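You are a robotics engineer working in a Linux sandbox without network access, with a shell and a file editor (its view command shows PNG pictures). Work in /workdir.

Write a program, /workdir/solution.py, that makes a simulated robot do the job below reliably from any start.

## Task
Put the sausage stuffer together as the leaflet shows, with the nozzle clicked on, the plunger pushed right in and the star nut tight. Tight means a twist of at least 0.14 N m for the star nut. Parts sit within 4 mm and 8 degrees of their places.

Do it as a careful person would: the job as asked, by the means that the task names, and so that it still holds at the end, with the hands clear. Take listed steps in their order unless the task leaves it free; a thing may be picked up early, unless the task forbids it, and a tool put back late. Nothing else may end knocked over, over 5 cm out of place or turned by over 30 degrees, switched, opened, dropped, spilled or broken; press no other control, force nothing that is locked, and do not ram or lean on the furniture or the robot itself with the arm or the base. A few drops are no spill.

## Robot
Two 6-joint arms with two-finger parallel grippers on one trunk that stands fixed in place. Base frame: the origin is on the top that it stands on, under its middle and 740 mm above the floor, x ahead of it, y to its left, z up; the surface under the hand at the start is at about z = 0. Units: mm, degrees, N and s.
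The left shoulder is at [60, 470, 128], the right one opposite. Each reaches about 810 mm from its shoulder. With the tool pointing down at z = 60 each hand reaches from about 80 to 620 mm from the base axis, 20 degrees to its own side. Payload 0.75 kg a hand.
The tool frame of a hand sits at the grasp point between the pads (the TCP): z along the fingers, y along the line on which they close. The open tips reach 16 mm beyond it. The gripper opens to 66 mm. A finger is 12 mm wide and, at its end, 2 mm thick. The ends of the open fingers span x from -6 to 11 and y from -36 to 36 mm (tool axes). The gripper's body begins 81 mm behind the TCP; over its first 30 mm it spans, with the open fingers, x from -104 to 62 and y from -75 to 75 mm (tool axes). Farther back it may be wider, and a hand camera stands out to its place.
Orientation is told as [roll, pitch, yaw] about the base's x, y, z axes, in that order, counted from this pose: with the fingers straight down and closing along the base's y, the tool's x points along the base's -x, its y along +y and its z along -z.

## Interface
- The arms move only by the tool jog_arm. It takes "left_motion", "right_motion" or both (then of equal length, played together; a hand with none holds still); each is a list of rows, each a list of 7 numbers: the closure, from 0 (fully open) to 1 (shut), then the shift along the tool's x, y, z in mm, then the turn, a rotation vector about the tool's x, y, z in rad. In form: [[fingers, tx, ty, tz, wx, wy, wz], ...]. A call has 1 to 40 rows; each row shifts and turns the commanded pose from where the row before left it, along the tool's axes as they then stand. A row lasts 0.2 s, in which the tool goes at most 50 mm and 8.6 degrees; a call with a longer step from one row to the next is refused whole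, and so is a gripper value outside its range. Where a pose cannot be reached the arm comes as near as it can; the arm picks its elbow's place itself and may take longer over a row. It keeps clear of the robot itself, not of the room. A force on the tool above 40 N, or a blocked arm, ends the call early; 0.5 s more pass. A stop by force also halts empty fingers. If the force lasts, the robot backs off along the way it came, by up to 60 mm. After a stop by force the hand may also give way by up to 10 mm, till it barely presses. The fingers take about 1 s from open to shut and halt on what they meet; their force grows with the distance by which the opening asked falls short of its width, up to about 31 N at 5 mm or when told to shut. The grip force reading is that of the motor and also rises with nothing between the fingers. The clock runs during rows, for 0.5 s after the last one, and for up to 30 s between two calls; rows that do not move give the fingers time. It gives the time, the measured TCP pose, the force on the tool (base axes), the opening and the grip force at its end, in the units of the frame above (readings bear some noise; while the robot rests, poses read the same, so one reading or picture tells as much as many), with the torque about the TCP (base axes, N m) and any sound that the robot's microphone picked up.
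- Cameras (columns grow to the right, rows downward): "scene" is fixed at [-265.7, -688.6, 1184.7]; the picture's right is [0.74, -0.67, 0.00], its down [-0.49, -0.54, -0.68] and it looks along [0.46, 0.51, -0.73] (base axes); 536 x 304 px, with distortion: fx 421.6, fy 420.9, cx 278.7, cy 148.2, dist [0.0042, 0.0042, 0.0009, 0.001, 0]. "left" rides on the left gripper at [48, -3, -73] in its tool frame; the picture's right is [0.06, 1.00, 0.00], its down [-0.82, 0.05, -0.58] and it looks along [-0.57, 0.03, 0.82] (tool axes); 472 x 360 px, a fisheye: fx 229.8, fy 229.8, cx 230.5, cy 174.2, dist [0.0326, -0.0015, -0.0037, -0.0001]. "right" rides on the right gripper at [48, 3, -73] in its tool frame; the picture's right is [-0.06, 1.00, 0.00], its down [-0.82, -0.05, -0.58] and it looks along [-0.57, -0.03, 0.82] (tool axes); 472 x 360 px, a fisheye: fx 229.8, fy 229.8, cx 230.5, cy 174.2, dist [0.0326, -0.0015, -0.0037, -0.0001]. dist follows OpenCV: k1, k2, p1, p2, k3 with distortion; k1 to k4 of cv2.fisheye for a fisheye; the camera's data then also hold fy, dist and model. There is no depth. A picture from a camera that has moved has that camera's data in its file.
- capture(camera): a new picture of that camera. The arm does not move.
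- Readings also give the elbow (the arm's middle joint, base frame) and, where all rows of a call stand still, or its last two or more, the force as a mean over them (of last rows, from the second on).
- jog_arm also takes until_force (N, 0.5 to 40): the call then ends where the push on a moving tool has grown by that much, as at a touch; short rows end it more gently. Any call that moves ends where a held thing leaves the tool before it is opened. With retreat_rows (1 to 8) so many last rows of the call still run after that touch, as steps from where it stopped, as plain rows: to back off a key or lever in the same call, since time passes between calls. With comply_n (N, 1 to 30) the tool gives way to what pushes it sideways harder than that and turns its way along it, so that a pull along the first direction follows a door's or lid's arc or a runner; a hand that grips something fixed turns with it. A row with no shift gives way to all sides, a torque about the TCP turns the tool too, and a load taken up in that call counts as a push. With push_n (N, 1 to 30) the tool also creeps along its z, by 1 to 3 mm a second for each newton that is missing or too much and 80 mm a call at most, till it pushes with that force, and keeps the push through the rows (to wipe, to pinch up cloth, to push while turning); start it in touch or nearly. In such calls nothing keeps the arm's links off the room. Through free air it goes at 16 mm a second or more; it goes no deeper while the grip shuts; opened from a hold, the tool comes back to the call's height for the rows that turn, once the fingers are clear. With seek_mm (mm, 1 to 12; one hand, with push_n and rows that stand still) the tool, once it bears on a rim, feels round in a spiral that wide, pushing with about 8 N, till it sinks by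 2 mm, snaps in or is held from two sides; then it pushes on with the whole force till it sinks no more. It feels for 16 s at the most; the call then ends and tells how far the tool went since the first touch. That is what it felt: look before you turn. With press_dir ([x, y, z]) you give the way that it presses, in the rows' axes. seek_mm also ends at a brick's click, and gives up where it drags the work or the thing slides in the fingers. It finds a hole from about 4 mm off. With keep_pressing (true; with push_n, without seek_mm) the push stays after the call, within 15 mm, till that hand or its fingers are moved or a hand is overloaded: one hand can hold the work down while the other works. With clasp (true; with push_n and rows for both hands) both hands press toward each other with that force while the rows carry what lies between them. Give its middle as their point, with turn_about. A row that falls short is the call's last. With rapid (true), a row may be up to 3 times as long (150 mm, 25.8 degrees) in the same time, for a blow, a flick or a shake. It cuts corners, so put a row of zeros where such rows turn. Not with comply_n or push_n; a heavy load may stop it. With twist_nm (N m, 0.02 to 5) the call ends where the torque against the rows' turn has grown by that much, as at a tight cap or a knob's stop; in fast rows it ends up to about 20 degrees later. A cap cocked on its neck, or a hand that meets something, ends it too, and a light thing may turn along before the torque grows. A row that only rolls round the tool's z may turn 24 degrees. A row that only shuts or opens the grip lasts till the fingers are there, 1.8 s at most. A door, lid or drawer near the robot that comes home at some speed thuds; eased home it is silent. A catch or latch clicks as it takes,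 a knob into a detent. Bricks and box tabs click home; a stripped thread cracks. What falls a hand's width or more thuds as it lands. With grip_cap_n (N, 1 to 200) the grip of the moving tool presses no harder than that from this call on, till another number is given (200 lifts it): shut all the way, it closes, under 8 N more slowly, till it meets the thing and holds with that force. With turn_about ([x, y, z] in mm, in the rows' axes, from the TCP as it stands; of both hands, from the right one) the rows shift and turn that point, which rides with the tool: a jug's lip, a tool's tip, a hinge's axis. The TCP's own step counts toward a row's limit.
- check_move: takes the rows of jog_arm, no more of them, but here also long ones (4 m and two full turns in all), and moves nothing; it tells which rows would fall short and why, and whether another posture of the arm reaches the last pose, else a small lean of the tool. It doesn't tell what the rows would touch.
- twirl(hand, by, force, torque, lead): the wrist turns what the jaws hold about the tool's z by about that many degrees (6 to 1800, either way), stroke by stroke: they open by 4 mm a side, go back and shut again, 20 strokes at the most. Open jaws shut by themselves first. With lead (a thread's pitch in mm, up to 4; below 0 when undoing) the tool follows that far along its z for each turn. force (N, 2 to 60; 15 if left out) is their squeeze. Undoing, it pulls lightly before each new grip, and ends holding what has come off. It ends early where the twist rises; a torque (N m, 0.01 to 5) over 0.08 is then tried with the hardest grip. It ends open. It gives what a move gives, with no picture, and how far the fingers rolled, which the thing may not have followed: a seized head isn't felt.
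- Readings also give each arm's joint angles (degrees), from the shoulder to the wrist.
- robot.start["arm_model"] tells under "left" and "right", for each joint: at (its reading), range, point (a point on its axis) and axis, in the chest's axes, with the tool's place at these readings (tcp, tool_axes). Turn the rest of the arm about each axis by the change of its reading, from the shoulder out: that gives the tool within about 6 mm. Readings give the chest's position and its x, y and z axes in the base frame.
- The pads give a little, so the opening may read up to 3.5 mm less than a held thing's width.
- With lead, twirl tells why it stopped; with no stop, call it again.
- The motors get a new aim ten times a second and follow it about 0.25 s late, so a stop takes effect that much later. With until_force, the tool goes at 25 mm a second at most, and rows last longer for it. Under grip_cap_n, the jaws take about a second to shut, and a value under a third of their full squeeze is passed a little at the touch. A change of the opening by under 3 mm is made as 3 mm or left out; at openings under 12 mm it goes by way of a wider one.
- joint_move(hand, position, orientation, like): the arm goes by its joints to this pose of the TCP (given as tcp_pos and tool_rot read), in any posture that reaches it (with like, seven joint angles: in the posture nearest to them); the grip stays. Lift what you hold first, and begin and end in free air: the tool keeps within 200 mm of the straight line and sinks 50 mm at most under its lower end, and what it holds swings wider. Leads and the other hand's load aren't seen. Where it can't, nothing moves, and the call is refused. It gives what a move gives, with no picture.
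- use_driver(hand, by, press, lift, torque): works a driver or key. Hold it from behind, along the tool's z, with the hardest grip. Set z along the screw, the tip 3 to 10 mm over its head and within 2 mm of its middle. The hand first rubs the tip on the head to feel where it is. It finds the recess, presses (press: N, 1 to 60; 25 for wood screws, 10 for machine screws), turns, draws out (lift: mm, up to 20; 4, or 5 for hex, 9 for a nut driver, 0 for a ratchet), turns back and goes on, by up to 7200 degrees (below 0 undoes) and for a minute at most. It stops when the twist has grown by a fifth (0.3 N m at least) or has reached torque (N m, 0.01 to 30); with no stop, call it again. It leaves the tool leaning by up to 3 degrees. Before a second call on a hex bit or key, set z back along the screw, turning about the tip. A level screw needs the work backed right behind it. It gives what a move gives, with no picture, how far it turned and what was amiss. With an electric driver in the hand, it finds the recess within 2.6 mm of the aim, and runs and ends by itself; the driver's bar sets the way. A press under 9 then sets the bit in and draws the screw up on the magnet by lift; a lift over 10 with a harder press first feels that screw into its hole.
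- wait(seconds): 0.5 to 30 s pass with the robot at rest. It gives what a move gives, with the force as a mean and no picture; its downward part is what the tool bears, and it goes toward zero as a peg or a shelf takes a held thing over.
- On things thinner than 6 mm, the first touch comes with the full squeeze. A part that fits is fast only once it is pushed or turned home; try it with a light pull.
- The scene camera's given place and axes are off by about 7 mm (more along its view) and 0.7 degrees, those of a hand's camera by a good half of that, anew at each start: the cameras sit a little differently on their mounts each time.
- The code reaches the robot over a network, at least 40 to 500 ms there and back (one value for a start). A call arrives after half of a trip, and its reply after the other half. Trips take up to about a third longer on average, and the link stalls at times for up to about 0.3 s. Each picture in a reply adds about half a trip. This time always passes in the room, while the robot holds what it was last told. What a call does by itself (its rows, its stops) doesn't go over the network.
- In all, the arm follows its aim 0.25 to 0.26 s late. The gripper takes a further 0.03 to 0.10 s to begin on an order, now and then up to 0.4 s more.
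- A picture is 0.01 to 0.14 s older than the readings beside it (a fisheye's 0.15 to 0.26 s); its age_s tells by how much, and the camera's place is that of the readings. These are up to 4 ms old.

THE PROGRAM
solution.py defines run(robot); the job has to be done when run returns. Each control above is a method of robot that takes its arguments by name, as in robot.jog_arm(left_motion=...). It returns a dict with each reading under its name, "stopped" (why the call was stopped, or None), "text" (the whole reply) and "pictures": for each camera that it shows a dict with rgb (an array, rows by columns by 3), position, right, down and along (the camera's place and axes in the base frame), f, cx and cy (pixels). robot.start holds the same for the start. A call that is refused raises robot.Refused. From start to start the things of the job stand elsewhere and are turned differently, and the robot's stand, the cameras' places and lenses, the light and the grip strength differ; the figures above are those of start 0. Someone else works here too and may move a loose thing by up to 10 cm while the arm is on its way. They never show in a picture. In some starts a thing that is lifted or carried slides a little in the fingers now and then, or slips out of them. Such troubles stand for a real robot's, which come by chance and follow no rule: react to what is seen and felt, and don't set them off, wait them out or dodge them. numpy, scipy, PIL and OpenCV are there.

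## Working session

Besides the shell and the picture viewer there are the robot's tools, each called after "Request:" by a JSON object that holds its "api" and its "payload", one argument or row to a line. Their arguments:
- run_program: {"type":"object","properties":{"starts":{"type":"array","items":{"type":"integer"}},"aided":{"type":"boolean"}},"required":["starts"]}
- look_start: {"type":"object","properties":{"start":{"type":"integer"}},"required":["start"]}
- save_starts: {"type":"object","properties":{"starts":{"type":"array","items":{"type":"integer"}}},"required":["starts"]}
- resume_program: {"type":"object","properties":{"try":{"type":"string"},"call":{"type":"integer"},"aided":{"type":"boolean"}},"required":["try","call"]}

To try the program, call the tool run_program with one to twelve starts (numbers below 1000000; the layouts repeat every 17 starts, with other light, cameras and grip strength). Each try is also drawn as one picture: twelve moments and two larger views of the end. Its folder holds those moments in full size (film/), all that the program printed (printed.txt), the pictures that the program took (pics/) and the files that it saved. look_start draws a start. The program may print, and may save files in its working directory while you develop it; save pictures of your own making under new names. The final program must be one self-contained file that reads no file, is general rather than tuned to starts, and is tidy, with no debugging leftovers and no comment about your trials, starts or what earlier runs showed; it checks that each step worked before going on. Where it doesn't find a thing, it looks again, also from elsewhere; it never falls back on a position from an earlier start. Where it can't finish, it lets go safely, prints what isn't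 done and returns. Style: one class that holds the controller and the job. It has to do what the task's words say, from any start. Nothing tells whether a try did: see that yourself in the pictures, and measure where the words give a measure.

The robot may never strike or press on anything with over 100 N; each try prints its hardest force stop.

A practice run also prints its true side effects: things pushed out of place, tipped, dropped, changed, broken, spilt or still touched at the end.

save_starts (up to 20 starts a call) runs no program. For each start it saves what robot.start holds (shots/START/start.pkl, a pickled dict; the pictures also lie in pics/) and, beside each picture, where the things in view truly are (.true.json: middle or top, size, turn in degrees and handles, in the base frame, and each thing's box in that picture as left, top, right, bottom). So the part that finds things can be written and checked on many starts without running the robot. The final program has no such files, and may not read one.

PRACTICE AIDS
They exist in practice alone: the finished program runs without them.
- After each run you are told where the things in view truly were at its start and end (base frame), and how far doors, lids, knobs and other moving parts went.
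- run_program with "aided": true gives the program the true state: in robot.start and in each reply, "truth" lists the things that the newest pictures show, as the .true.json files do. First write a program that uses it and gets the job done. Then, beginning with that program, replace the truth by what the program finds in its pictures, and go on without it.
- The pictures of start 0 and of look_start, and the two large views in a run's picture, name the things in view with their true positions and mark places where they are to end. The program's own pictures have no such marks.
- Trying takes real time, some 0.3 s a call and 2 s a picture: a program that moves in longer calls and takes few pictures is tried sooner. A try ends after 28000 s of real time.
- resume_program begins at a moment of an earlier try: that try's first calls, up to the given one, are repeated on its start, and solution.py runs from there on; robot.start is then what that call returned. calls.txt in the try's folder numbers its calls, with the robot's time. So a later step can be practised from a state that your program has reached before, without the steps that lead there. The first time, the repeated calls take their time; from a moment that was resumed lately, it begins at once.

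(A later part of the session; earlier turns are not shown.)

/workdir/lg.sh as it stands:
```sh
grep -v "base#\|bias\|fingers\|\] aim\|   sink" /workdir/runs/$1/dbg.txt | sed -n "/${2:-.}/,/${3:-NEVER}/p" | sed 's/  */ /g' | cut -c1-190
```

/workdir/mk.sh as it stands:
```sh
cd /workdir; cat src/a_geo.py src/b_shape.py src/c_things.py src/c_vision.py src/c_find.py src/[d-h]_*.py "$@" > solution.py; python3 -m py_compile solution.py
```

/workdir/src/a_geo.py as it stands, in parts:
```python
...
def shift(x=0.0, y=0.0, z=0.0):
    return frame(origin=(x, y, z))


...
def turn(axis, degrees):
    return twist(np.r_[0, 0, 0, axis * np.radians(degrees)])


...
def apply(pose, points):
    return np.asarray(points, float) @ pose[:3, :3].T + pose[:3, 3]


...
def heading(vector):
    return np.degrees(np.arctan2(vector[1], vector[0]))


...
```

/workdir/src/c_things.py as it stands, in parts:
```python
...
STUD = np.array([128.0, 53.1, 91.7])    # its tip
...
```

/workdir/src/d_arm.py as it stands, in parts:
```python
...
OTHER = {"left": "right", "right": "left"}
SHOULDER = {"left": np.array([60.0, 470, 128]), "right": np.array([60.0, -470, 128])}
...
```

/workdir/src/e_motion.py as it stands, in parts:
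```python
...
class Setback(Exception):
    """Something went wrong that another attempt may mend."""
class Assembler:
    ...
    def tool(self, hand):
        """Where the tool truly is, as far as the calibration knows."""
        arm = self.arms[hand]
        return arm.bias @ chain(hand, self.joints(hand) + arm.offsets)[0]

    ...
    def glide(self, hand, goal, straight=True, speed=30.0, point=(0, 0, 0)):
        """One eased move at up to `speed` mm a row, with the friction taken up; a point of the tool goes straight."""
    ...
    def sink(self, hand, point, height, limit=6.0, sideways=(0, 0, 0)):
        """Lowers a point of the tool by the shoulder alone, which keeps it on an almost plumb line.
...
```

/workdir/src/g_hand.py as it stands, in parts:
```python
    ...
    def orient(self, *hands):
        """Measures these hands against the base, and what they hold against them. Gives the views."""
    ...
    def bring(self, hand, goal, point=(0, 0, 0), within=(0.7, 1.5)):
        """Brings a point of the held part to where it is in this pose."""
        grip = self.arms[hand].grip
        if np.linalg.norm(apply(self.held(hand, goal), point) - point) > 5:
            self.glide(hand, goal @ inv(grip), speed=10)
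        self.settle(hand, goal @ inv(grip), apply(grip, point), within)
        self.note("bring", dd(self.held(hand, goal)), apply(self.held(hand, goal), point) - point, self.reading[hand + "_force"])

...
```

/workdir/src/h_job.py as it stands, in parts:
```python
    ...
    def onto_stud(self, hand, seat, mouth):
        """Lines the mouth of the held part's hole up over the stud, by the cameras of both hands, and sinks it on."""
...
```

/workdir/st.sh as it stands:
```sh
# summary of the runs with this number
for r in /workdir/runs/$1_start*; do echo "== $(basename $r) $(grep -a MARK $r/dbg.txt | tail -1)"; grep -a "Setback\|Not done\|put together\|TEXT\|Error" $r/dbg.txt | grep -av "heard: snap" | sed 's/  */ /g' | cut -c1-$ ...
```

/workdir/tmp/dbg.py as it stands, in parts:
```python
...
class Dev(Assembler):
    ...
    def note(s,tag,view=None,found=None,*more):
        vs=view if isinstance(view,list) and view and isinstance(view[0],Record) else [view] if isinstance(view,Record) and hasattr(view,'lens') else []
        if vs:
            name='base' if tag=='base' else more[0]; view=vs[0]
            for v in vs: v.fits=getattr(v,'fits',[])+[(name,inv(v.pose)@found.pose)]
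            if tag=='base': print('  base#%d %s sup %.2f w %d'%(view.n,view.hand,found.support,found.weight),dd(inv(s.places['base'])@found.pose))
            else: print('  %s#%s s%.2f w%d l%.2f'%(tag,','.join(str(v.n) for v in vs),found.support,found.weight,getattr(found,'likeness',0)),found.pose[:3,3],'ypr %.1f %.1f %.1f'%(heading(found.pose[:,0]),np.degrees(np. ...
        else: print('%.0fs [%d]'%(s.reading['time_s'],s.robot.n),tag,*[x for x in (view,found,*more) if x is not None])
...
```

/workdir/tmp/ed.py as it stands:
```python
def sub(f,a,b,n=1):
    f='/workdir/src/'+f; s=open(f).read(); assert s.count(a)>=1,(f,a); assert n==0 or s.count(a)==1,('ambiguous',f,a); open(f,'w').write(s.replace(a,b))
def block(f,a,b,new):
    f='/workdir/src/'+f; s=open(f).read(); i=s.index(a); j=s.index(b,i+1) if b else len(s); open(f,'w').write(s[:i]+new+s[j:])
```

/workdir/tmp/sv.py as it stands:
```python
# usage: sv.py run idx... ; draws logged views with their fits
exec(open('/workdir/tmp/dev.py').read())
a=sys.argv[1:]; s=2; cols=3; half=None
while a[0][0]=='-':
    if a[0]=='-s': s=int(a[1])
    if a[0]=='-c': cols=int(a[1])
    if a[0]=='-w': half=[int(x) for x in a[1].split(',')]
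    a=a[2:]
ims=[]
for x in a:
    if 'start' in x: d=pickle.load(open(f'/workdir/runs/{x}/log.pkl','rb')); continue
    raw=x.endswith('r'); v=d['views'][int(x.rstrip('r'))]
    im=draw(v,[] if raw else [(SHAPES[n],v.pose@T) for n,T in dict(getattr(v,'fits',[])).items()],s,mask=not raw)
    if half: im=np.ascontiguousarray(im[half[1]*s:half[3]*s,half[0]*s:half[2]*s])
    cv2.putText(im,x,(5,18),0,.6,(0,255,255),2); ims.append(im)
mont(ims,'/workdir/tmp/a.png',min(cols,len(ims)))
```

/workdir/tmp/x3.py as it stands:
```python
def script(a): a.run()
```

```bash
cd /workdir; free -m; nproc; df -h /workdir | tail -1; du -sh runs; cat > tmp/e1.py <<'E'
exec(open('/workdir/tmp/ed.py').read())
block('h_job.py','    def onto_stud','    def fit_lever','''    def onto_stud(self, hand, seat, mouth):
        """Lines the mouth of the held part's hole up over the stud, by the cameras of both hands, and sinks it on.

        A part that lands on the stud's tip slides outward, so the aim lies a little inward.
        """
        arm, tip = self.arms[hand], apply(self.places["base"], STUD)
        axes = turn(Z, heading(tip - SHOULDER[hand]))[:3, :3]
        for aside in ((-0.6, 0, 0), (-0.6, 0, 0), (-1.8, 0, 0), (-0.6, 1.3, 0), (-0.6, -1.3, 0), (0.7, 0, 0)):
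            aim = tip + axes @ aside
            hover = shift(*aim - apply(seat, mouth)) @ seat
            for height, within in ((10, (1, 2)), (4, (0.4, 1.5)), (4, (0.3, 1.5)), (4, (0.3, 1.5))):
                self.bring(hand, shift(z=height) @ hover, mouth, within)
                self.orient(hand, OTHER[hand])
                miss = apply(self.tool(hand) @ arm.grip, mouth) - aim
                self.note("over", miss)
                if np.hypot(*miss[:2]) < 0.7 and 1 < miss[2] < 7:
                    break
            ends = []
            for force in (0, 2.5, -2.5, 0):    # on the stud, it does not yield to a push from either side
                self.sink(hand, apply(arm.grip, mouth), tip[2] - 7, 2, force * axes[:, 1])
                ends.append(apply(self.tool(hand) @ arm.grip, mouth))
                self.note("wig", force, ends[-1] - tip)
            self.orient(hand, OTHER[hand])
            miss = apply(self.tool(hand) @ arm.grip, mouth) - tip
            self.note("on", miss)
            if miss[2] < -3 and np.hypot(*miss[:2]) < 3 and np.hypot(*(ends[2] - ends[1])[:2]) < 2.5:
                return
            arm.touching = False
            self.glide(hand, shift(z=12) @ self.tool(hand), speed=8)
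        raise Setback(f"the {arm.load} does not go on the stud")

''')
E
python3 tmp/e1.py; sh mk.sh tmp/dbg.py tmp/x3.py
```

```text
               total        used        free      shared  buff/cache   available
Mem:            3984         340        3534          13         345        3643
Swap:              0           0           0
2
/dev/vda        252G  5.3G   76G   7% /
3.8G	runs
```

Request:
{"api": "run_program", "payload": {
  "starts": [20,21,22,24,25,29,30,32],
  "aided": true
}}

```text
start 20: the program ran to its end; ended at 1323 s after 850 calls; force stops 0; side effects: none; picture: runs/033_start20/film.png
truly, at the start (base frame, mm): stuffer barrel middle [271.0, 120.0, 42.0], turned 2.0 degrees; plunger middle [296.0, -127.0, 33.0], turned -96.0 degrees; stuffer lever middle [434.0, -319.0, 6.0], turned 108.0 degrees; sausage nozzle middle [367.0, 385.0, 30.0], turned -99.0 degrees; star nut middle [489.0, 254.0, 11.0], turned -128.0 degrees; plunger rest middle [297.0, -119.0, 14.0], turned -96.0 degrees; barrel rest middle [267.0, 121.0, 15.0], turned -88.0 degrees; nozzle rest middle [368.0, 380.0, 13.0], turned -79.0 degrees; lever rest middle [546.0, -272.0, 8.0], turned 175.0 degrees; leaflet middle [681.0, 48.0, 133.0], turned -81.0 degrees
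truly, at the end (base frame, mm): stuffer barrel middle [420.0, 119.0, 68.0], turned -1.0 degrees; plunger middle [420.0, 58.0, 68.0], turned -90.0 degrees; stuffer lever middle [400.0, -20.0, 78.0], turned 144.0 degrees; sausage nozzle middle [420.0, 225.0, 68.0], turned -3.0 degrees; star nut middle [490.0, -85.0, 93.0], turned 152.0 degrees; nozzle rest middle [368.0, 380.0, 13.0], turned -79.0 degrees; lever rest middle [546.0, -272.0, 8.0], turned 175.0 degrees; plunger rest middle [297.0, -119.0, 14.0], turned -96.0 degrees; barrel rest middle [267.0, 121.0, 15.0], turned -88.0 degrees

start 21: the program ran to its end; ended at 499 s after 221 calls; force stops 0; side effects: none; picture: runs/033_start21/film.png
truly, at the start (base frame, mm): stuffer barrel middle [100.0, 159.0, 42.0], turned 22.0 degrees; plunger middle [123.0, -172.0, 33.0], turned -117.0 degrees; stuffer lever middle [393.0, -205.0, 6.0], turned -175.0 degrees; sausage nozzle middle [195.0, 370.0, 30.0], turned -108.0 degrees; star nut middle [376.0, 300.0, 11.0], turned 18.0 degrees; plunger rest middle [126.0, -165.0, 14.0], turned -117.0 degrees; nozzle rest middle [195.0, 364.0, 13.0], turned -88.0 degrees; barrel rest middle [96.0, 159.0, 15.0], turned -68.0 degrees; lever rest middle [380.0, -290.0, 8.0], turned 180.0 degrees; leaflet middle [608.0, 157.0, 133.0], turned -90.0 degrees
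truly, at the end (base frame, mm): stuffer barrel middle [100.0, 159.0, 42.0], turned 22.0 degrees; plunger middle [123.0, -172.0, 33.0], turned -117.0 degrees; stuffer lever middle [393.0, -205.0, 6.0], turned -175.0 degrees; sausage nozzle middle [195.0, 370.0, 30.0], turned -108.0 degrees; star nut middle [376.0, 300.0, 11.0], turned 18.0 degrees; nozzle rest middle [195.0, 364.0, 13.0], turned -88.0 degrees; lever rest middle [380.0, -290.0, 8.0], turned 180.0 degrees; meat basin middle [580.0, 580.0, 36.0], turned -90.0 degrees; plunger rest middle [126.0, -165.0, 14.0], turned -117.0 degrees; barrel rest middle [96.0, 159.0, 15.0], turned -68.0 degrees; leaflet middle [608.0, 157.0, 133.0], turned -90.0 degrees

start 22: the program ran to its end; ended at 1920 s after 1043 calls; force stops 0; side effects: none; picture: runs/033_start22/film.png
truly, at the start (base frame, mm): stuffer barrel middle [147.0, 215.0, 42.0], turned 33.0 degrees; plunger middle [250.0, -101.0, 33.0], turned -94.0 degrees; stuffer lever middle [415.0, -196.0, 8.0], turned 88.0 degrees; sausage nozzle middle [243.0, 424.0, 30.0], turned -145.0 degrees; star nut middle [377.0, 412.0, 11.0], turned -124.0 degrees; leaflet middle [589.0, 257.0, 133.0], turned -82.0 degrees; nozzle rest middle [239.0, 419.0, 13.0], turned -125.0 degrees; meat basin middle [630.0, 630.0, 36.0], turned -90.0 degrees; barrel rest middle [143.0, 215.0, 15.0], turned -57.0 degrees; lever rest middle [430.0, -240.0, 8.0], turned -180.0 degrees
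truly, at the end (base frame, mm): stuffer barrel middle [369.0, 169.0, 68.0], turned -1.0 degrees; plunger middle [370.0, 109.0, 68.0], turned -90.0 degrees; stuffer lever middle [351.0, 31.0, 78.0], turned 144.0 degrees; sausage nozzle middle [369.0, 275.0, 68.0], turned -180.0 degrees; star nut middle [440.0, -35.0, 93.0], turned -80.0 degrees; nozzle rest middle [237.0, 421.0, 13.0], turned -129.0 degrees; lever rest middle [434.0, -251.0, 8.0], turned -179.0 degrees; barrel rest middle [143.0, 215.0, 15.0], turned -57.0 degrees; leaflet middle [589.0, 257.0, 133.0], turned -82.0 degrees; plunger rest middle [249.0, -94.0, 14.0], turned -94.0 degrees

start 24: the program ran to its end; ended at 527 s after 391 calls; force stops 0; side effects: st plunger is still touched; picture: runs/033_start24/film.png
truly, at the start (base frame, mm): stuffer barrel middle [227.0, 212.0, 42.0], turned 33.0 degrees; plunger middle [199.0, -20.0, 33.0], turned -66.0 degrees; stuffer lever middle [431.0, -126.0, 6.0], turned -136.0 degrees; sausage nozzle middle [463.0, 399.0, 30.0], turned -146.0 degrees; star nut middle [547.0, 420.0, 11.0], turned -43.0 degrees; plunger rest middle [196.0, -13.0, 14.0], turned -66.0 degrees; barrel rest middle [223.0, 212.0, 15.0], turned -57.0 degrees; lever rest middle [485.0, -195.0, 8.0], turned -178.0 degrees; nozzle rest middle [460.0, 395.0, 13.0], turned -126.0 degrees; leaflet middle [649.0, 166.0, 133.0], turned -92.0 degrees
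truly, at the end (base frame, mm): stuffer barrel middle [419.0, 217.0, 68.0], turned -1.0 degrees; plunger middle [235.0, -368.0, 251.0], turned -153.0 degrees; stuffer lever middle [431.0, -126.0, 6.0], turned -136.0 degrees; sausage nozzle middle [419.0, 324.0, 68.0], turned -147.0 degrees; star nut middle [547.0, 420.0, 11.0], turned -43.0 degrees; nozzle rest middle [460.0, 395.0, 13.0], turned -126.0 degrees; barrel rest middle [223.0, 212.0, 15.0], turned -57.0 degrees; lever rest middle [485.0, -195.0, 8.0], turned -178.0 degrees; plunger rest middle [196.0, -13.0, 14.0], turned -65.0 degrees

start 25: the program ran to its end; ended at 1348 s after 929 calls; force stops 0; side effects: none; picture: runs/033_start25/film.png
truly, at the start (base frame, mm): stuffer barrel middle [226.0, 270.0, 42.0], turned 13.0 degrees; plunger middle [308.0, -53.0, 33.0], turned -78.0 degrees; stuffer lever middle [487.0, -272.0, 6.0], turned 174.0 degrees; sausage nozzle middle [402.0, 488.0, 30.0], turned -80.0 degrees; star nut middle [512.0, 366.0, 11.0], turned 94.0 degrees; barrel rest middle [222.0, 272.0, 15.0], turned -77.0 degrees; nozzle rest middle [405.0, 483.0, 13.0], turned -61.0 degrees; leaflet middle [699.0, 200.0, 133.0], turned -90.0 degrees; plunger rest middle [306.0, -45.0, 14.0], turned -78.0 degrees
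truly, at the end (base frame, mm): stuffer barrel middle [419.0, 219.0, 68.0], turned -179.0 degrees; plunger middle [420.0, 159.0, 68.0], turned -90.0 degrees; stuffer lever middle [401.0, 80.0, 78.0], turned 143.0 degrees; sausage nozzle middle [419.0, 325.0, 68.0], turned -176.0 degrees; star nut middle [490.0, 15.0, 93.0], turned 145.0 degrees; nozzle rest middle [404.0, 483.0, 13.0], turned -61.0 degrees; barrel rest middle [222.0, 270.0, 15.0], turned -78.0 degrees; lever rest middle [480.0, -190.0, 8.0], turned 180.0 degrees

start 29: the program ran to its end; ended at 1364 s after 913 calls; force stops 0; side effects: none; picture: runs/033_start29/film.png
truly, at the start (base frame, mm): stuffer barrel middle [249.0, 262.0, 42.0], turned 19.0 degrees; plunger middle [230.0, 51.0, 33.0], turned -72.0 degrees; stuffer lever middle [469.0, -169.0, 6.0], turned -135.0 degrees; sausage nozzle middle [404.0, 423.0, 30.0], turned -115.0 degrees; star nut middle [472.0, 357.0, 11.0], turned 23.0 degrees; nozzle rest middle [403.0, 418.0, 13.0], turned -95.0 degrees; barrel rest middle [245.0, 263.0, 15.0], turned -71.0 degrees; leaflet middle [644.0, 251.0, 133.0], turned -81.0 degrees; plunger rest middle [228.0, 58.0, 14.0], turned -72.0 degrees
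truly, at the end (base frame, mm): stuffer barrel middle [421.0, 219.0, 68.0], turned -1.0 degrees; plunger middle [420.0, 158.0, 68.0], turned -90.0 degrees; stuffer lever middle [401.0, 79.0, 78.0], turned 144.0 degrees; sausage nozzle middle [421.0, 325.0, 68.0], turned -1.0 degrees; star nut middle [490.0, 15.0, 93.0], turned 82.0 degrees; nozzle rest middle [403.0, 418.0, 13.0], turned -95.0 degrees; barrel rest middle [245.0, 263.0, 15.0], turned -71.0 degrees; leaflet middle [644.0, 251.0, 133.0], turned -81.0 degrees; lever rest middle [426.0, -114.0, 8.0], turned -152.0 degrees

start 30: the program ran to its end; ended at 1400 s after 959 calls; force stops 0; side effects: none; picture: runs/033_start30/film.png
truly, at the start (base frame, mm): stuffer barrel middle [168.0, 149.0, 42.0], turned 14.0 degrees; plunger middle [204.0, -159.0, 33.0], turned -117.0 degrees; stuffer lever middle [454.0, -303.0, 8.0], turned -104.0 degrees; sausage nozzle middle [329.0, 360.0, 30.0], turned -129.0 degrees; star nut middle [366.0, 203.0, 11.0], turned 171.0 degrees; plunger rest middle [208.0, -152.0, 14.0], turned -117.0 degrees; nozzle rest middle [327.0, 355.0, 13.0], turned -109.0 degrees; lever rest middle [418.0, -291.0, 8.0], turned 172.0 degrees; barrel rest middle [164.0, 150.0, 15.0], turned -76.0 degrees; leaflet middle [617.0, 65.0, 133.0], turned -96.0 degrees
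truly, at the end (base frame, mm): stuffer barrel middle [370.0, 69.0, 68.0], turned -1.0 degrees; plunger middle [370.0, 5.0, 68.0], turned -90.0 degrees; stuffer lever middle [348.0, -73.0, 78.0], turned 146.0 degrees; sausage nozzle middle [370.0, 175.0, 68.0], turned -1.0 degrees; star nut middle [440.0, -135.0, 93.0], turned 91.0 degrees; nozzle rest middle [327.0, 355.0, 13.0], turned -109.0 degrees; lever rest middle [418.0, -291.0, 8.0], turned 172.0 degrees; plunger rest middle [208.0, -152.0, 14.0], turned -117.0 degrees; barrel rest middle [164.0, 150.0, 15.0], turned -76.0 degrees; meat basin middle [630.0, 530.0, 36.0], turned -90.0 degrees

start 32: the program ran to its end; ended at 1520 s after 815 calls; force stops 0; side effects: none; picture: runs/033_start32/film.png
truly, at the start (base frame, mm): stuffer barrel middle [192.0, 80.0, 42.0], turned -22.0 degrees; plunger middle [120.0, -192.0, 33.0], turned -66.0 degrees; stuffer lever middle [467.0, -201.0, 6.0], turned 87.0 degrees; sausage nozzle middle [136.0, 237.0, 30.0], turned -80.0 degrees; star nut middle [440.0, 162.0, 11.0], turned 42.0 degrees; barrel rest middle [189.0, 83.0, 15.0], turned -112.0 degrees; nozzle rest middle [138.0, 232.0, 13.0], turned -60.0 degrees; plunger rest middle [116.0, -185.0, 14.0], turned -66.0 degrees; lever rest middle [380.0, -390.0, 8.0], turned 180.0 degrees; leaflet middle [601.0, 15.0, 133.0], turned -90.0 degrees
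truly, at the end (base frame, mm): stuffer barrel middle [319.0, 19.0, 68.0], turned -1.0 degrees; plunger middle [320.0, -42.0, 68.0], turned -90.0 degrees; stuffer lever middle [300.0, -122.0, 78.0], turned 145.0 degrees; sausage nozzle middle [319.0, 125.0, 68.0], turned -142.0 degrees; star nut middle [390.0, -185.0, 93.0], turned 150.0 degrees; lever rest middle [380.0, -390.0, 8.0], turned 180.0 degrees; nozzle rest middle [138.0, 232.0, 13.0], turned -60.0 degrees; meat basin middle [580.0, 480.0, 36.0], turned -90.0 degrees; plunger rest middle [115.0, -186.0, 14.0], turned -67.0 degrees
```

```bash
cd /workdir; sh st.sh 033 | uniq -c -f3 | cut -c1-150; sh lg.sh 033_start21 "MARK find_base" | head -30;  sh lg.sh 033_start24 "MARK check_nozzle" | cut -c1-260| head -50
```

```text
      1 == 033_start20 MARK tighten_nut call 849 t=1318
      1 Setback while checking the nozzle: the barrel does not sit in its place
      1 The stuffer is put together.
      1 == 033_start21 MARK survey call 65 t=137
      7 Setback while seating the barrel: the barrel was not found
      1 Not done: seating the barrel, moving the nut aside, clicking the nozzle on, checking the nozzle, putting the plunger in, pushing t
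      1 == 033_start22 MARK tighten_nut call 1042 t=1913
      1  [420] TEXT stopped in row 7 (right hand): the held thing left the tool; the commanded pose is now the measured one ['stopped in r
      1 Setback while putting the lever on: stopped in row 7 (right hand): the held thing left the tool; the commanded pose is now the mea
      1 Setback while putting the lever on: the lever has moved
      1  [1038] TEXT None ["right hand out of reach, approached as far as the arm can: row 1 (row 1: the arm can't take that pose from thi
      1 The stuffer is put together.
      1 == 033_start24 MARK plungerheld call 234 t=353
      2 Setback while putting the plunger in: the plunger does not show in the fingers
      1 Setback while putting the plunger in: there is no room to lay the plunger down
      1 Setback while putting the plunger in: the plunger does not show in the fingers
      1 Setback while putting the plunger in: there is no room to lay the plunger down
      1 Setback while putting the plunger in: the plunger does not show in the fingers
      1 Setback while putting the plunger in: there is no room to lay the plunger down
      1 Not done: putting the plunger in, pushing the plunger right in, putting the lever on, starting the nut, tightening the nut
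      7 Setback while clearing the hands: there is no room to lay the plunger down
      1 == 033_start25 MARK tighten_nut call 928 t=1342
      1  [93] TEXT stopped in row 7 (left hand): the held thing left the tool; the commanded pose is now the measured one ['stopped in row
      1 Setback while seating the barrel: stopped in row 7 (left hand): the held thing left the tool; the commanded pose is now the measur
      1 Setback while starting the nut: the nut does not show in the fingers
      1 The stuffer is put together.
      1 == 033_start29 MARK tighten_nut call 912 t=1358
      1 Setback while starting the nut: the nut does not show in the fingers
      1 The stuffer is put together.
      1 == 033_start30 MARK tighten_nut call 958 t=1395
      1  [89] TEXT stopped in row 6 (left hand): the held thing left the tool; the commanded pose is now the measured one ['stopped in row
      1 Setback while seating the barrel: stopped in row 6 (left hand): the held thing left the tool; the commanded pose is now the measur
      1  [456] TEXT stopped in row 6 (right hand): the held thing left the tool; the commanded pose is now the measured one ['stopped in r
      1 Setback while putting the lever on: stopped in row 6 (right hand): the held thing left the tool; the commanded pose is now the mea
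      1 The stuffer is put together.
      1 == 033_start32 MARK tighten_nut call 814 t=1514
      1 Setback while putting the lever on: the lever does not go down on the pin
      1 The stuffer is put together.
MARK find_base call 49 t=107
137s [65] nozzle [195.4 372. 27. ] -87.38 0.89
137s [65] plunger [ 125. -167. 31.2] -117.17 0.82
137s [65] lever [ 395.3 -199.5 2. ] -174.24 0.83
137s [65] nut [375.4 302.6 11.6] -7.25 0.85
MARK survey call 65 t=137
Setback while seating the barrel: the barrel was not found
Setback while seating the barrel: the barrel was not found
Setback while seating the barrel: the barrel was not found
Setback while seating the barrel: the barrel was not found
Setback while seating the barrel: the barrel was not found
Setback while seating the barrel: the barrel was not found
Setback while seating the barrel: the barrel was not found
Not done: seating the barrel, moving the nut aside, clicking the nozzle on, checking the nozzle, putting the plunger in, pushing the plunger right in, putting the lever on, starting the nut,
cpu 128.9 rss MB 457.5
MARK check_nozzle call 188 t=286
 located#39 s0.88 w129 l0.81 [200.4 -17.1 34. ] ypr -65.4 0.3 0.4 plunger
297s [192] plan 1.6 [ 15. -0. 7. -171.7 0. 54.1] [ 15. -0. 7. -171.7 0. 54.1]
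 spot#40 s0.87 w109 l0.60 [200.5 -19. 33.5] ypr -65.3 0.2 0.3 plunger
306s [196] replan 1.6 [ 15. -0. 7. -171.7 0. 54.1] [ 15. -0. 7. -171.7 0. 54.1]
 spot#41 s0.89 w128 l0.59 [200.3 -19.4 32.8] ypr -65.2 -0.1 0.3 plunger
 spot#42 s0.77 w127 l0.50 [200.2 -18.8 32.2] ypr -65.2 -0.4 -0.3 plunger
322s [211] shut 15.1 27.2 [-0.7 -0.1 0.3 -0. -0. 0.2]
 gauge#43 s0.65 w62 l0.00 [200.3 -21.2 88. ] ypr -65.1 0.4 1.1 plunger 15.1 [-0.3 0.8 0.7 1.6 0.2 -0. ]
MARK plungerheld call 214 t=325
 gauge#44 s0.72 w65 l0.00 [422.1 27.3 136.4] ypr -90.0 -0.4 0.2 plunger 15.1 [ 1.7 -0.5 -0.3 0.4 0.1 0.1]
337s [222] bring [ 0.6 -0.4 -1.6 -0.4 -0.4 0. ] [ 0.6 -0.4 -1.6] [-6.5, -6.3, -1.6]
 gauge#45,46 s0.60 w119 l0.00 [420.2 30.5 111.1] ypr -90.0 1.2 1.7 plunger 15.1 [-1.7 0.1 -0.2 1.9 -0.2 -0.1]
 gauge#45,46 s0.59 w117 l0.00 [420.2 29.5 111. ] ypr -90.1 1.4 -0.3 plunger 15.1 [-0.7 0.1 -0.3 -0.2 -0.3 -0.3]
 gauge#47 s0.69 w44 l0.00 [419.5 32.6 153.7] ypr -89.6 6.3 -3.7 plunger 15.1 [-3.5 -0.4 -0.6 -2.9 -5.1 -0.5]
MARK plungerheld call 234 t=353
 gauge#48 s0.72 w47 l0.00 [419.6 29.6 141. ] ypr -89.9 -0.1 -0.1 plunger 15.1 [ 0.1 0. -0.6 -0.1 0.1 -0. ]
360s [240] bring [-0.2 -0.2 -0.9 -0. 0.1 0.3] [-0.2 -0.2 -0.9] [-0.3, 0.7, 1.8]
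 gauge#49,50 s0.60 w118 l0.00 [421.3 28. 109.1] ypr -89.8 -0.8 0.6 plunger 15.1 [ 0.5 0.2 -0.7 0.4 0.9 -0.1]
 gauge#49,50 s0.62 w113 l0.00 [421. 28.6 110.1] ypr -89.8 -0.3 0.9 plunger 15.1 [-0.2 -0.1 0.3 0.7 0.4 -0.1]
374s [253] bring [-0.3 -0.3 0.2 0.1 -0. 0.1] [-0.3 -0.4 0.2] [0.5, 0.9, 1.0]
380s [261] bring [-0.1 -0.3 -0.1 -0.3 0.2 -0.1] [-0.1 -0.1 0.3] [-5.3, -5.1, 2.2]
 gauge#51,52 s0.54 w94 l0.00 [421.9 32. 65.7] ypr -90.0 -0.3 1.2 plunger 15.1 [-2.1 0.6 -4. 2.4 2. -0.3]
 gauge#51,52 s0.56 w84 l0.00 [422.4 31.4 68.4] ypr -89.2 1.4 4.7 plunger 15.1 [-1.3 1.1 -1.3 5.8 0.4 0.4]
Setback while putting the plunger in: there is no room to lay the plunger down
 gauge#55 s0.51 w36 l0.00 [ 242.3 -369. 259.3] ypr -151.4 54.1 -0.6 plunger 15.1 [-0.2 -0.5 -0.2 -0.7 0.1 0.1]
 gauge#55 s0.50 w36 l0.00 [ 242.3 -369. 259.3] ypr -151.3 54.1 -0.7 plunger 15.1 [-0.1 -0.5 -0.2 -0.8 0.1 0.2]
Setback while putting the plunger in: there is no room to lay the plunger down
 gauge#58 s0.54 w37 l0.00 [ 241.5 -369. 255.3] ypr -151.7 54.8 0.0 plunger 15.1 [ 2. -0.7 0.3 -0.5 -0.1 -0.1]
 gauge#58 s0.56 w36 l0.00 [ 241.8 -368.6 255.2] ypr -151.5 55.0 -0.3 plunger 15.1 [ 1.6 -0.8 0.6 -0.8 -0.2 0. ]
Setback while putting the plunger in: there is no room to lay the plunger down
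Not done: putting the plunger in, pushing the plunger right in, putting the lever on, starting the nut, tightening the nut
Setback while clearing the hands: there is no room to lay the plunger down
Setback while clearing the hands: there is no room to lay the plunger down
Setback while clearing the hands: there is no room to lay the plunger down
Setback while clearing the hands: there is no room to lay the plunger down
Setback while clearing the hands: there is no room to lay the plunger down
Setback while clearing the hands: there is no room to lay the plunger down
Setback while clearing the hands: there is no room to lay the plunger down
cpu 83.82 rss MB 456.43
```

```bash
cd /workdir; python3 tmp/sv.py -c 3 -s 1 033_start24 43 44 46 51 52 52r 53r 54r 55; cp tmp/a.png tmp/b.png; python3 tmp/sv.py -c 3 -s 1 033_start21 17r 18r 19r 20r 21r 26r
```

```text
(no output)
```

View /workdir/tmp/b.png

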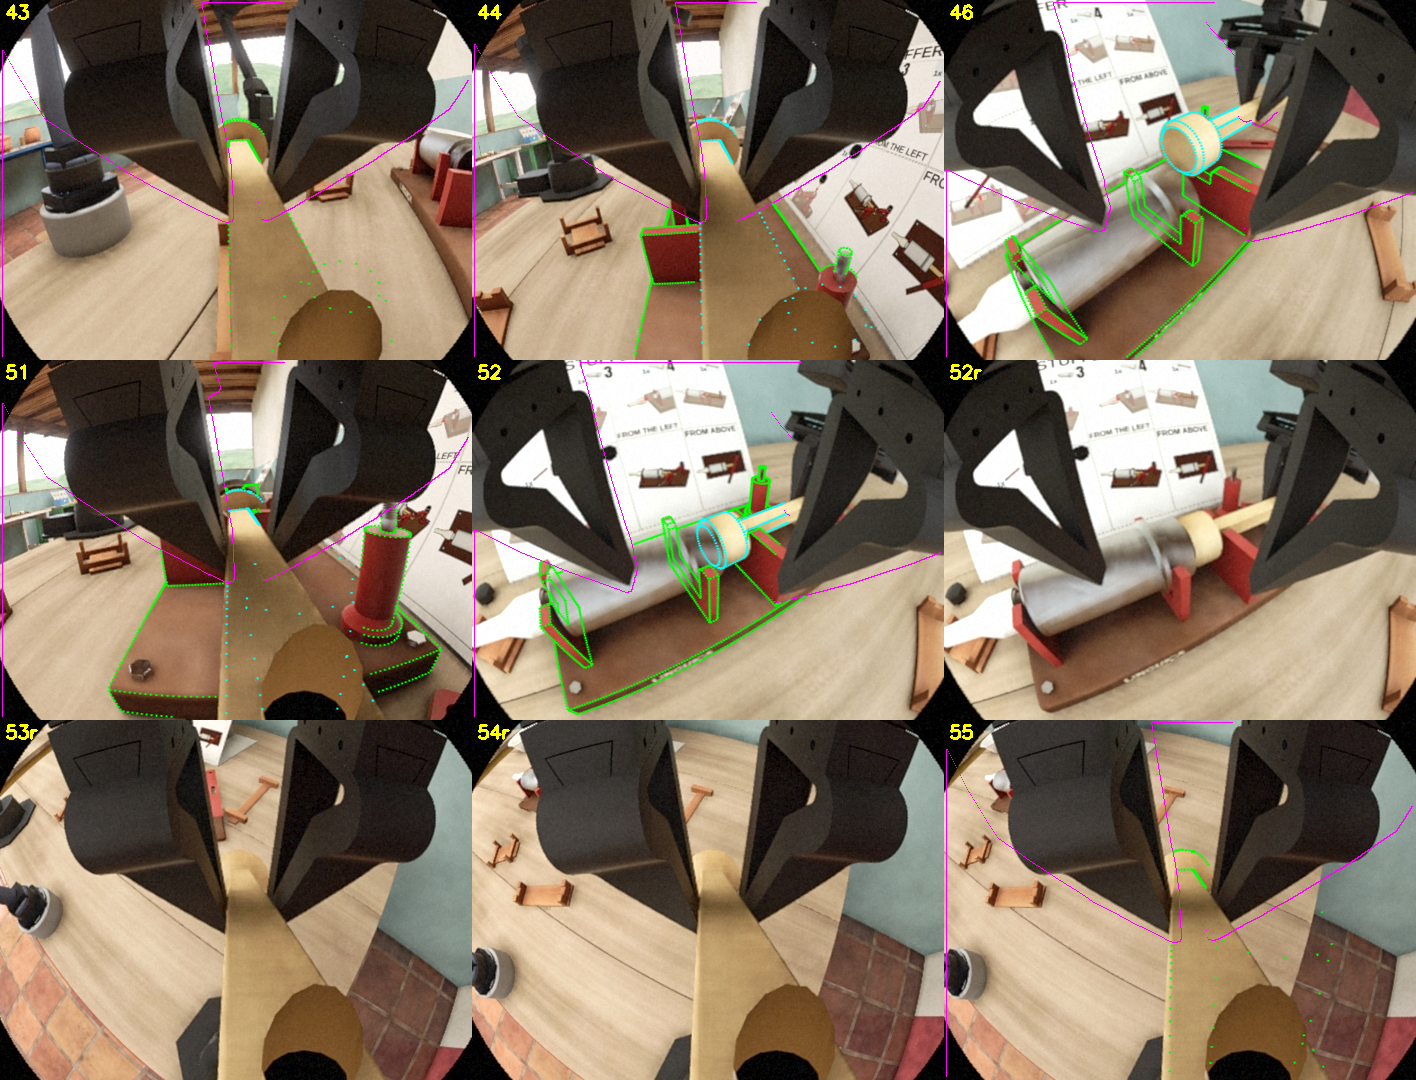

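View /workdir/tmp/a.png

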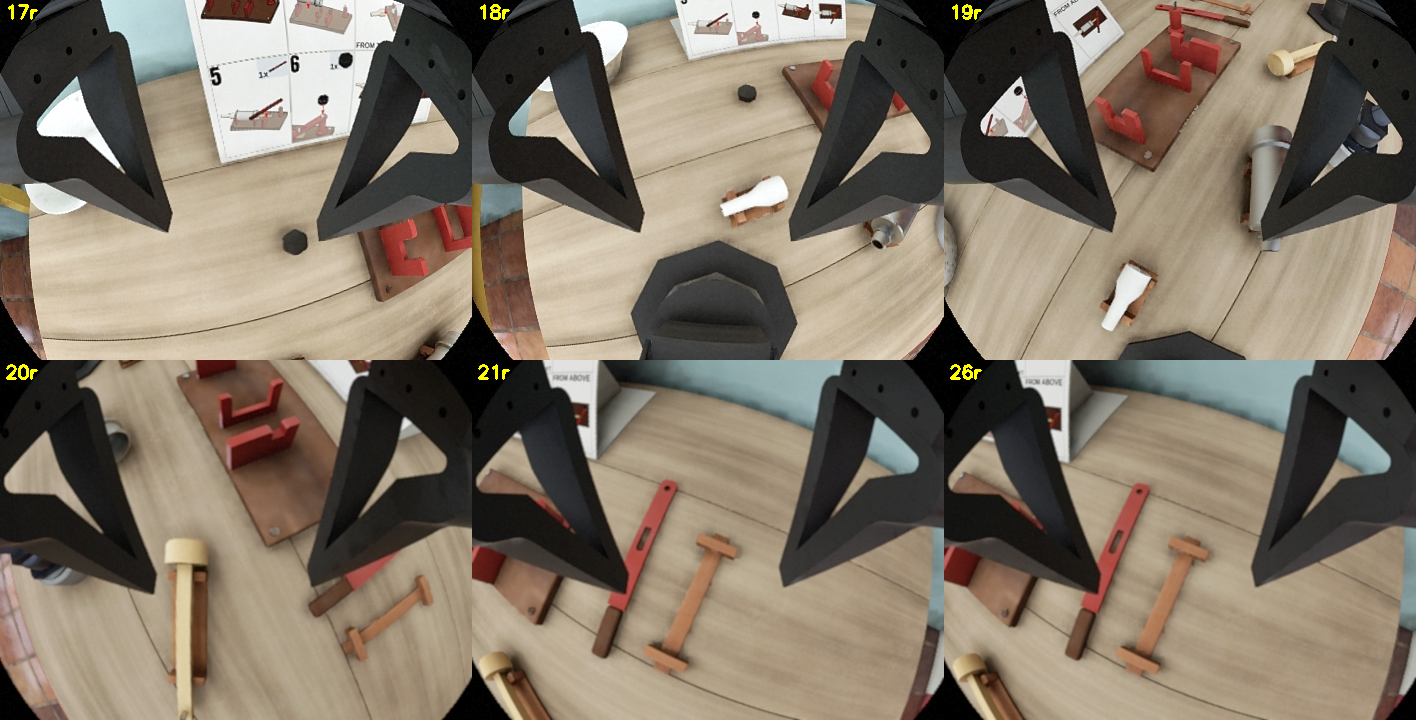

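```bash
cd /workdir; sh lg.sh 033_start30 "MARK fit_plunger" "MARK fit_lever" | grep -v "spot\|bring\|gauge\|plan" | cut -c1-150; for r in runs/03[013]_start*; do echo $r $(grep -a "part#.*plunger" $r/dbg.txt | sed 's/.*plunger//; s/  */ /g' | cut -d' ' -f2,3 | tr '\n' ' '); done; sh lg.sh 033_start20 "MARK fit_nozzle" "MARK check_nozzle"; grep -a -B3 "does not show in the fingers" runs/033_start2[59]/dbg.txt | grep -a gauge | sed 's/  */ /g'
```

```text
MARK fit_plunger call 410 t=617
 part#73 s0.87 w97 l0.00 [368.3 -87.7 68.7] ypr -89.5 0.0 -0.2 plunger [100.5 -1. 1.7 -0.1 0. -0.1]
633s [419] shove 100.53 [100.9 -1. -1.7 -0.1 0.1 0. ] [-3.9, -2.5, 0.3]
635s [420] shove 80.63 [80.9 1.2 -0.6 0.2 -0.2 -0.3] [-3.6, -2.7, 0.4]
636s [421] shove 60.72 [61.5 0.8 -1.8 0.2 -0.2 0.1] [-4.2, -3.1, 0.1]
638s [422] shove 40.81 [42.1 -0.2 -2.2 0.1 -0.3 0.1] [-4.3, -3.4, 0.1]
640s [423] shove 20.91 [19.8 0.6 -1.2 0. -0.3 -0.1] [-3.5, -2.9, -0.1]
641s [424] shove 1.0 [ 1.2 0.3 -1.1 0. -0. 0. ] [-4.4, -4.4, 0.1]
642s [425] shove 4 [-0.3 0.2 1.7 -0.2 -0. -0.1] [-1.2, -7.1, 0.0]
643s [426] shove 8 [-0.3 0.2 1.8 -0.3 -0. -0.2] [-2.8, -11.5, -0.9]
 part#74 s0.91 w79 l0.00 [368. 11.6 67.6] ypr -89.7 0.2 -0.6 plunger [ 1.3 -0.4 0.7 -0.5 -0.2 -0.2]
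MARK push_plunger call 432 t=651
 located#75 s0.95 w169 l0.84 [ 454.4 -294.3 4.5] ypr -102.9 0.2 -3.3 lever
680s [455] shut 23.5 25.6 [-0.4 -0.1 -0.5 -0.2 0.3 0. ]
 [456] TEXT stopped in row 6 (right hand): the held thing left the tool; the commanded pose is now the measured one ['stopped in row 6 (right hand): t
Setback while putting the lever on: stopped in row 6 (right hand): the held thing left the tool; the commanded pose is now the measured one
 located#79 s0.93 w171 l0.84 [ 453.6 -296.9 5. ] ypr -102.8 -0.3 5.5 lever
717s [480] shut 23.7 26.0 [ 0.3 -0.5 -0.3 0.5 -0.1 0.2]
MARK leverheld call 483 t=720
749s [503] over [-0.1 0.8 9.5]
754s [509] over [-0.6 -1. 2.9]
760s [517] over [0.9 0.5 5.3]
772s [531] over [-1.7 -1. 3.1]
776s [535] wig 0 [-1.7 -1.8 -3.6]
778s [538] wig 2.5 [ -2.2 -2.1 -11. ]
778s [538] wig -2.5 [ -2.2 -2.1 -11. ]
778s [538] wig 0 [ -2.2 -2.1 -11. ]
781s [542] on [-1.2 -1.1 -6.7]
789s [552] down [-0. 3.8 2.7 3.2 2.3 1.2] [-3.0, -4.6, 5.6]
 part#99,100 s0.90 w234 l0.00 [347.8 -70.5 78.5] ypr 146.5 0.3 1.1 lever [-0.7 3.4 0.5 1. -0.2 1.7]
 part#99,100 s0.90 w72 l0.00 [367.8 9.7 67.4] ypr -89.7 0.2 -0.4 plunger [ 2.7 -0.4 0.4 -0.3 -0.1 -0.2]
MARK fit_lever call 560 t=799
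runs/030_start1 [95.9 -1.3 [ 0.7 [-0.4 -0.
runs/030_start10 [100.4 -1.3 [ 1.8 [ 0.9
runs/030_start3 [98.2 0.4 [ 0.9 [-0.3 -0.4
runs/030_start4 [105.4 1.1 [ 1.1 [ 0.4
runs/030_start6 [96.2 -1.1 [ 1.7 [-0.1 -1.1
runs/030_start8 [92.9 -0.1 [ 1.3 [ 0.3
runs/031_start11 [91.1 -0.8 [ 2.3 [ 2.3 [ 0.8 [ 0.1
runs/031_start12 [91.8 -0.1 [ 1.4 [ 0.1
runs/031_start14 [99. -0.3 [ 0.8 [ 0.2
runs/031_start16 [92.4 0.4 [ 0.6 [-0.2 -0.9
runs/031_start17 [94.2 -0.3 [ 1.5 [ 0.8
runs/031_start19 [91. -0.7 [ 1.6 [ 1.
runs/033_start20 [96.9 0.6 [ 0.8 [-0.2 -0.1
runs/033_start21
runs/033_start22 [95.7 -1.1 [ 0.5 [-0.1 -0.1
runs/033_start24
runs/033_start25 [97.1 -0.4 [ 1.8 [ 0.
runs/033_start29 [90.6 -0. [ 0.9 [-0.1 0.1
runs/033_start30 [100.5 -1. [ 1.3 [ 2.7
runs/033_start32 [93.6 -1.5 [ 1.6 [ 1.
MARK fit_nozzle call 276 t=456
 part#54 s0.83 w82 l0.00 [412.2 115.6 66.1] ypr -90.3 0.6 -0.5 barrel [ 2.7 0.5 -1.7 -0.4 -0.6 -0.3]
Setback while checking the nozzle: the barrel does not sit in its place
 part#55 s0.81 w82 l0.00 [412. 116.2 66.7] ypr -90.1 0.2 -0.4 barrel [ 2.1 0.2 -1.1 -0.3 -0.2 -0.2]
 part#55 s0.95 w63 l0.00 [411.6 222.3 67.1] ypr -89.6 -0.4 -0.1 nozzle [ 0.6 0. -0.5 -0. 0.5 0.3]
MARK check_nozzle call 288 t=470
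runs/033_start25/dbg.txt- gauge#101,102 s0.54 w55 l0.00 [496.6 17.5 110.6] ypr -66.5 0.1 0.1 nut 30.4 [-0. 0.3 0.7 -0.2 0.2 -0.4]
runs/033_start25/dbg.txt- gauge#101,102 s0.54 w54 l0.00 [496.9 17.3 110.4] ypr -67.2 0.0 0.4 nut 30.4 [ 0.3 0.5 0.5 0.2 0.3 -1.1]
runs/033_start29/dbg.txt- gauge#109,110 s0.57 w61 l0.00 [485.9 19.5 108.6] ypr -65.4 0.0 -0.1 nut 30.7 [ 0.5 -0.1 -0.1 -0.3 0.2 0.6]
runs/033_start29/dbg.txt- gauge#109,110 s0.58 w62 l0.00 [485.9 19.5 108.5] ypr -65.2 0.0 0.7 nut 30.7 [ 0.6 -0. -0.2 0.5 0.2 0.9]
```

```bash
cd /workdir; cat src/a_geo.py src/b_shape.py
```

```text
"""Puts the sausage stuffer together: barrel, nozzle, plunger, lever and star nut.

The parts are found by fitting outline models to the hand cameras' pictures. The stuffer's base
serves as the calibration target for both arms. Units are mm, degrees, N and s; poses are 4 x 4
matrices in the robot's base frame unless told otherwise.
"""
import itertools
from types import SimpleNamespace as Record

import cv2
import numpy as np
from scipy.spatial import ConvexHull
from scipy.spatial.transform import Rotation

X, Y, Z = np.eye(3)


# ---------------------------------------------------------------- poses

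def frame(rotation=np.eye(3), origin=(0, 0, 0)):
    pose = np.eye(4)
    pose[:3, :3], pose[:3, 3] = rotation, origin
    return pose


def shift(x=0.0, y=0.0, z=0.0):
    return frame(origin=(x, y, z))


def twist(step):
    """The pose given by a shift and a rotation vector (rad)."""
    return frame(cv2.Rodrigues(np.array(step[3:], float))[0], step[:3])


def untwist(pose):
    return np.r_[pose[:3, 3], Rotation.from_matrix(pose[:3, :3]).as_rotvec()]


def turn(axis, degrees):
    return twist(np.r_[0, 0, 0, axis * np.radians(degrees)])


def inv(pose):
    return frame(pose[:3, :3].T, -pose[:3, :3].T @ pose[:3, 3])


def apply(pose, points):
    return np.asarray(points, float) @ pose[:3, :3].T + pose[:3, 3]


def adjoint(pose):
    """Carries a small twist from the pose's own axes into those of its parent."""
    rotation = pose[:3, :3]
    return np.block([[rotation, np.cross(pose[:3, 3], rotation.T).T], [0 * rotation, rotation]])


def unit(vectors):
    return vectors / (np.linalg.norm(vectors, axis=-1, keepdims=True) + 1e-12)


def angle(first, second):
    return np.degrees(np.arccos(np.clip(unit(first) @ unit(second), -1, 1)))


def heading(vector):
    return np.degrees(np.arctan2(vector[1], vector[0]))


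def spread(mm, degrees):
    """The covariance of a twist with these deviations (one number, or one for each axis)."""
    return np.diag(np.r_[np.ones(3) * mm, np.ones(3) * np.radians(degrees)] ** 2)


def between(first, second, share):
    return first @ twist(untwist(inv(first) @ second) * share)


# ---------------------------------------------------------------- shapes
# A shape has `edges` (samples: point, tangent and the normals of the two faces that meet there),
# `rings` (slices of round surfaces: centre, axis, radius, and the normal's axial and radial part),
# `skin` (points on both), `hulls` (the planes of its convex pieces) and `corners` (their points).

SAMPLE_STEP = 2.5


def shape(edges=(), rings=(), corners=()):
    edges, rings = np.array(edges, float).reshape(-1, 4, 3), np.array(rings, float).reshape(-1, 9)
    centre, axis, radius = rings[::2, :3], rings[::2, 3:6], rings[::2, 6:7]
    across = unit(np.cross(axis, (1, 2, 3)))
    skin = [edges[::2, 0]] + [centre + radius * (x * across + y * np.cross(axis, across)) for x, y, _ in circle(1)]
    return Record(edges=edges, rings=rings, skin=np.concatenate(skin), corners=list(corners),
                  hulls=[np.unique(ConvexHull(c).equations.round(6), axis=0) for c in corners])


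def edge(start, end, first, second):
    count = max(1, round(np.linalg.norm(end - start) / SAMPLE_STEP))
    return [(start + (end - start) * (k + 0.5) / count, unit(end - start), first, second) for k in range(count)]


def block(corners):
    """A convex solid with flat faces."""
    hull, edges = ConvexHull(corners), []
    for k, (face, neighbours) in enumerate(zip(hull.simplices, hull.neighbors)):
        for other in neighbours[neighbours > k]:
            normals = hull.equations[[k, other], :3]
            if angle(*normals) > 12:
                edges += edge(*hull.points[np.intersect1d(face, hull.simplices[other])], *normals)
    return shape(edges, corners=[hull.points])


def box(xs, ys, zs):
    return block(list(itertools.product(xs, ys, zs)))


def circle(radius, count=16):
    around = (np.arange(count) + 0.5) * 2 * np.pi / count
    return radius * np.c_[np.cos(around), np.sin(around), 0 * around]


def rim(outline, normal):
    """The mouth of a hole in a face with this normal."""
    outline = np.array(outline, float)
    return shape([e for start, end in zip(outline, np.roll(outline, -1, 0)) for e in edge(start, end, normal, normal)])


def lathe(*profile):
    """A round solid about z, from its (height, radius) pairs in rising order."""
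    profile = np.array(profile, float)
    runs = np.diff(profile, axis=0)
    normals = unit(np.c_[-runs[:, 1], runs[:, 0]])
    edges, rings, corners = [], [], []
    for (height, radius), first, second in zip(profile[1:], normals, normals[1:]):
        if angle(first, second) > 30:
            edges += [(radius * out + height * Z, np.cross(Z, out), first[0] * Z + first[1] * out, second[0] * Z + second[1] * out)
                      for out in circle(1, max(12, int(2 * np.pi * radius / SAMPLE_STEP)))]
    for start, run, normal in zip(profile, runs, normals):
        if normal[1] > 0.3:
            count = max(1, round(run[0] / SAMPLE_STEP))
            rings += [(0, 0, height, *Z, radius, *normal) for height, radius in start + np.outer(np.arange(count) + 0.5, run / count)]
            corners.append(np.concatenate([circle(radius) + height * Z for height, radius in (start, start + run)]))
    return shape(edges, rings, corners)


def moved(body, pose):
    edges, rings = body.edges @ pose[:3, :3].T, body.rings.copy()
    edges[:, 0] += pose[:3, 3]
    rings[:, :3], rings[:, 3:6] = apply(pose, rings[:, :3]), rings[:, 3:6] @ pose[:3, :3].T
    return shape(edges, rings, [apply(pose, c) for c in body.corners])


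def gap(body, points):
    """About how far each point lies outside the shape; below zero inside."""
    return np.min([(points @ h[:, :3].T + h[:, 3]).max(1) for h in body.hulls], axis=0)


def apart(firsts, seconds):
    """About how far apart two lists of (shape, pose) pairs are, up to 40 mm; below zero where they overlap."""
    least = 40.0
    for (body, pose), (other, place) in (*itertools.product(firsts, seconds), *itertools.product(seconds, firsts)):
        points, corners = apply(inv(pose) @ place, other.skin), np.concatenate(body.corners)
        near = ((points > corners.min(0) - max(least, 0)) & (points < corners.max(0) + max(least, 0))).all(1)
        if near.any():
            least = min(least, gap(body, points[near]).min())
    return least


def joined(*bodies, fused=False):
    """Several shapes as one. Fused ones show no edge where they touch."""
    edges = [b.edges[np.all([gap(o, b.edges[:, 0]) > 0.05 for o in bodies if o is not b], axis=0)] if fused else b.edges
             for b in bodies]
    return shape(np.concatenate(edges), np.concatenate([b.rings for b in bodies]), [c for b in bodies for c in b.corners])


def outline(body, eye):
    """The samples of a shape that show as edges from this point: points and tangents."""
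    points, tangents, first, second = body.edges.transpose(1, 0, 2)
    sight = unit(eye - points)
    facing = np.maximum((first * sight).sum(1), (second * sight).sum(1)) > 0.02
    found = [(points[facing], tangents[facing])]
    centre, axis, (radius, axial, radial) = body.rings[:, :3], body.rings[:, 3:6], body.rings[:, 6:].T[..., None]
    height = ((eye - centre) * axis).sum(1, keepdims=True)
    across = eye - centre - height * axis
    cosine = (radius - height * axial / radial) / np.linalg.norm(across, axis=1, keepdims=True)
    grazed = abs(cosine[:, 0]) < 0.98
    for side in (1, -1):
        out = cosine * unit(across) + side * np.sqrt(np.maximum(1 - cosine ** 2, 0)) * np.cross(axis, unit(across))
        found.append(((centre + radius * out)[grazed], (radial * axis - axial * out)[grazed]))
    return [np.concatenate(column) for column in zip(*found)]


def hidden(body, eye, points, margin):
    """Which of the points the shape, grown by the margin, hides from the eye."""
    result = np.zeros(len(points), bool)
    for hull in body.hulls:
        slope = (points - eye) @ hull[:, :3].T
        crossing = -(hull[:, :3] @ eye + hull[:, 3] - margin) / np.where(slope == 0, 1e-9, slope)
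        enters = np.where(slope < 0, crossing, 0).max(1)
        leaves = np.where(slope >= 0, crossing, np.inf).min(1)
        result |= (enters < leaves) & (enters < 1)
    return result
```

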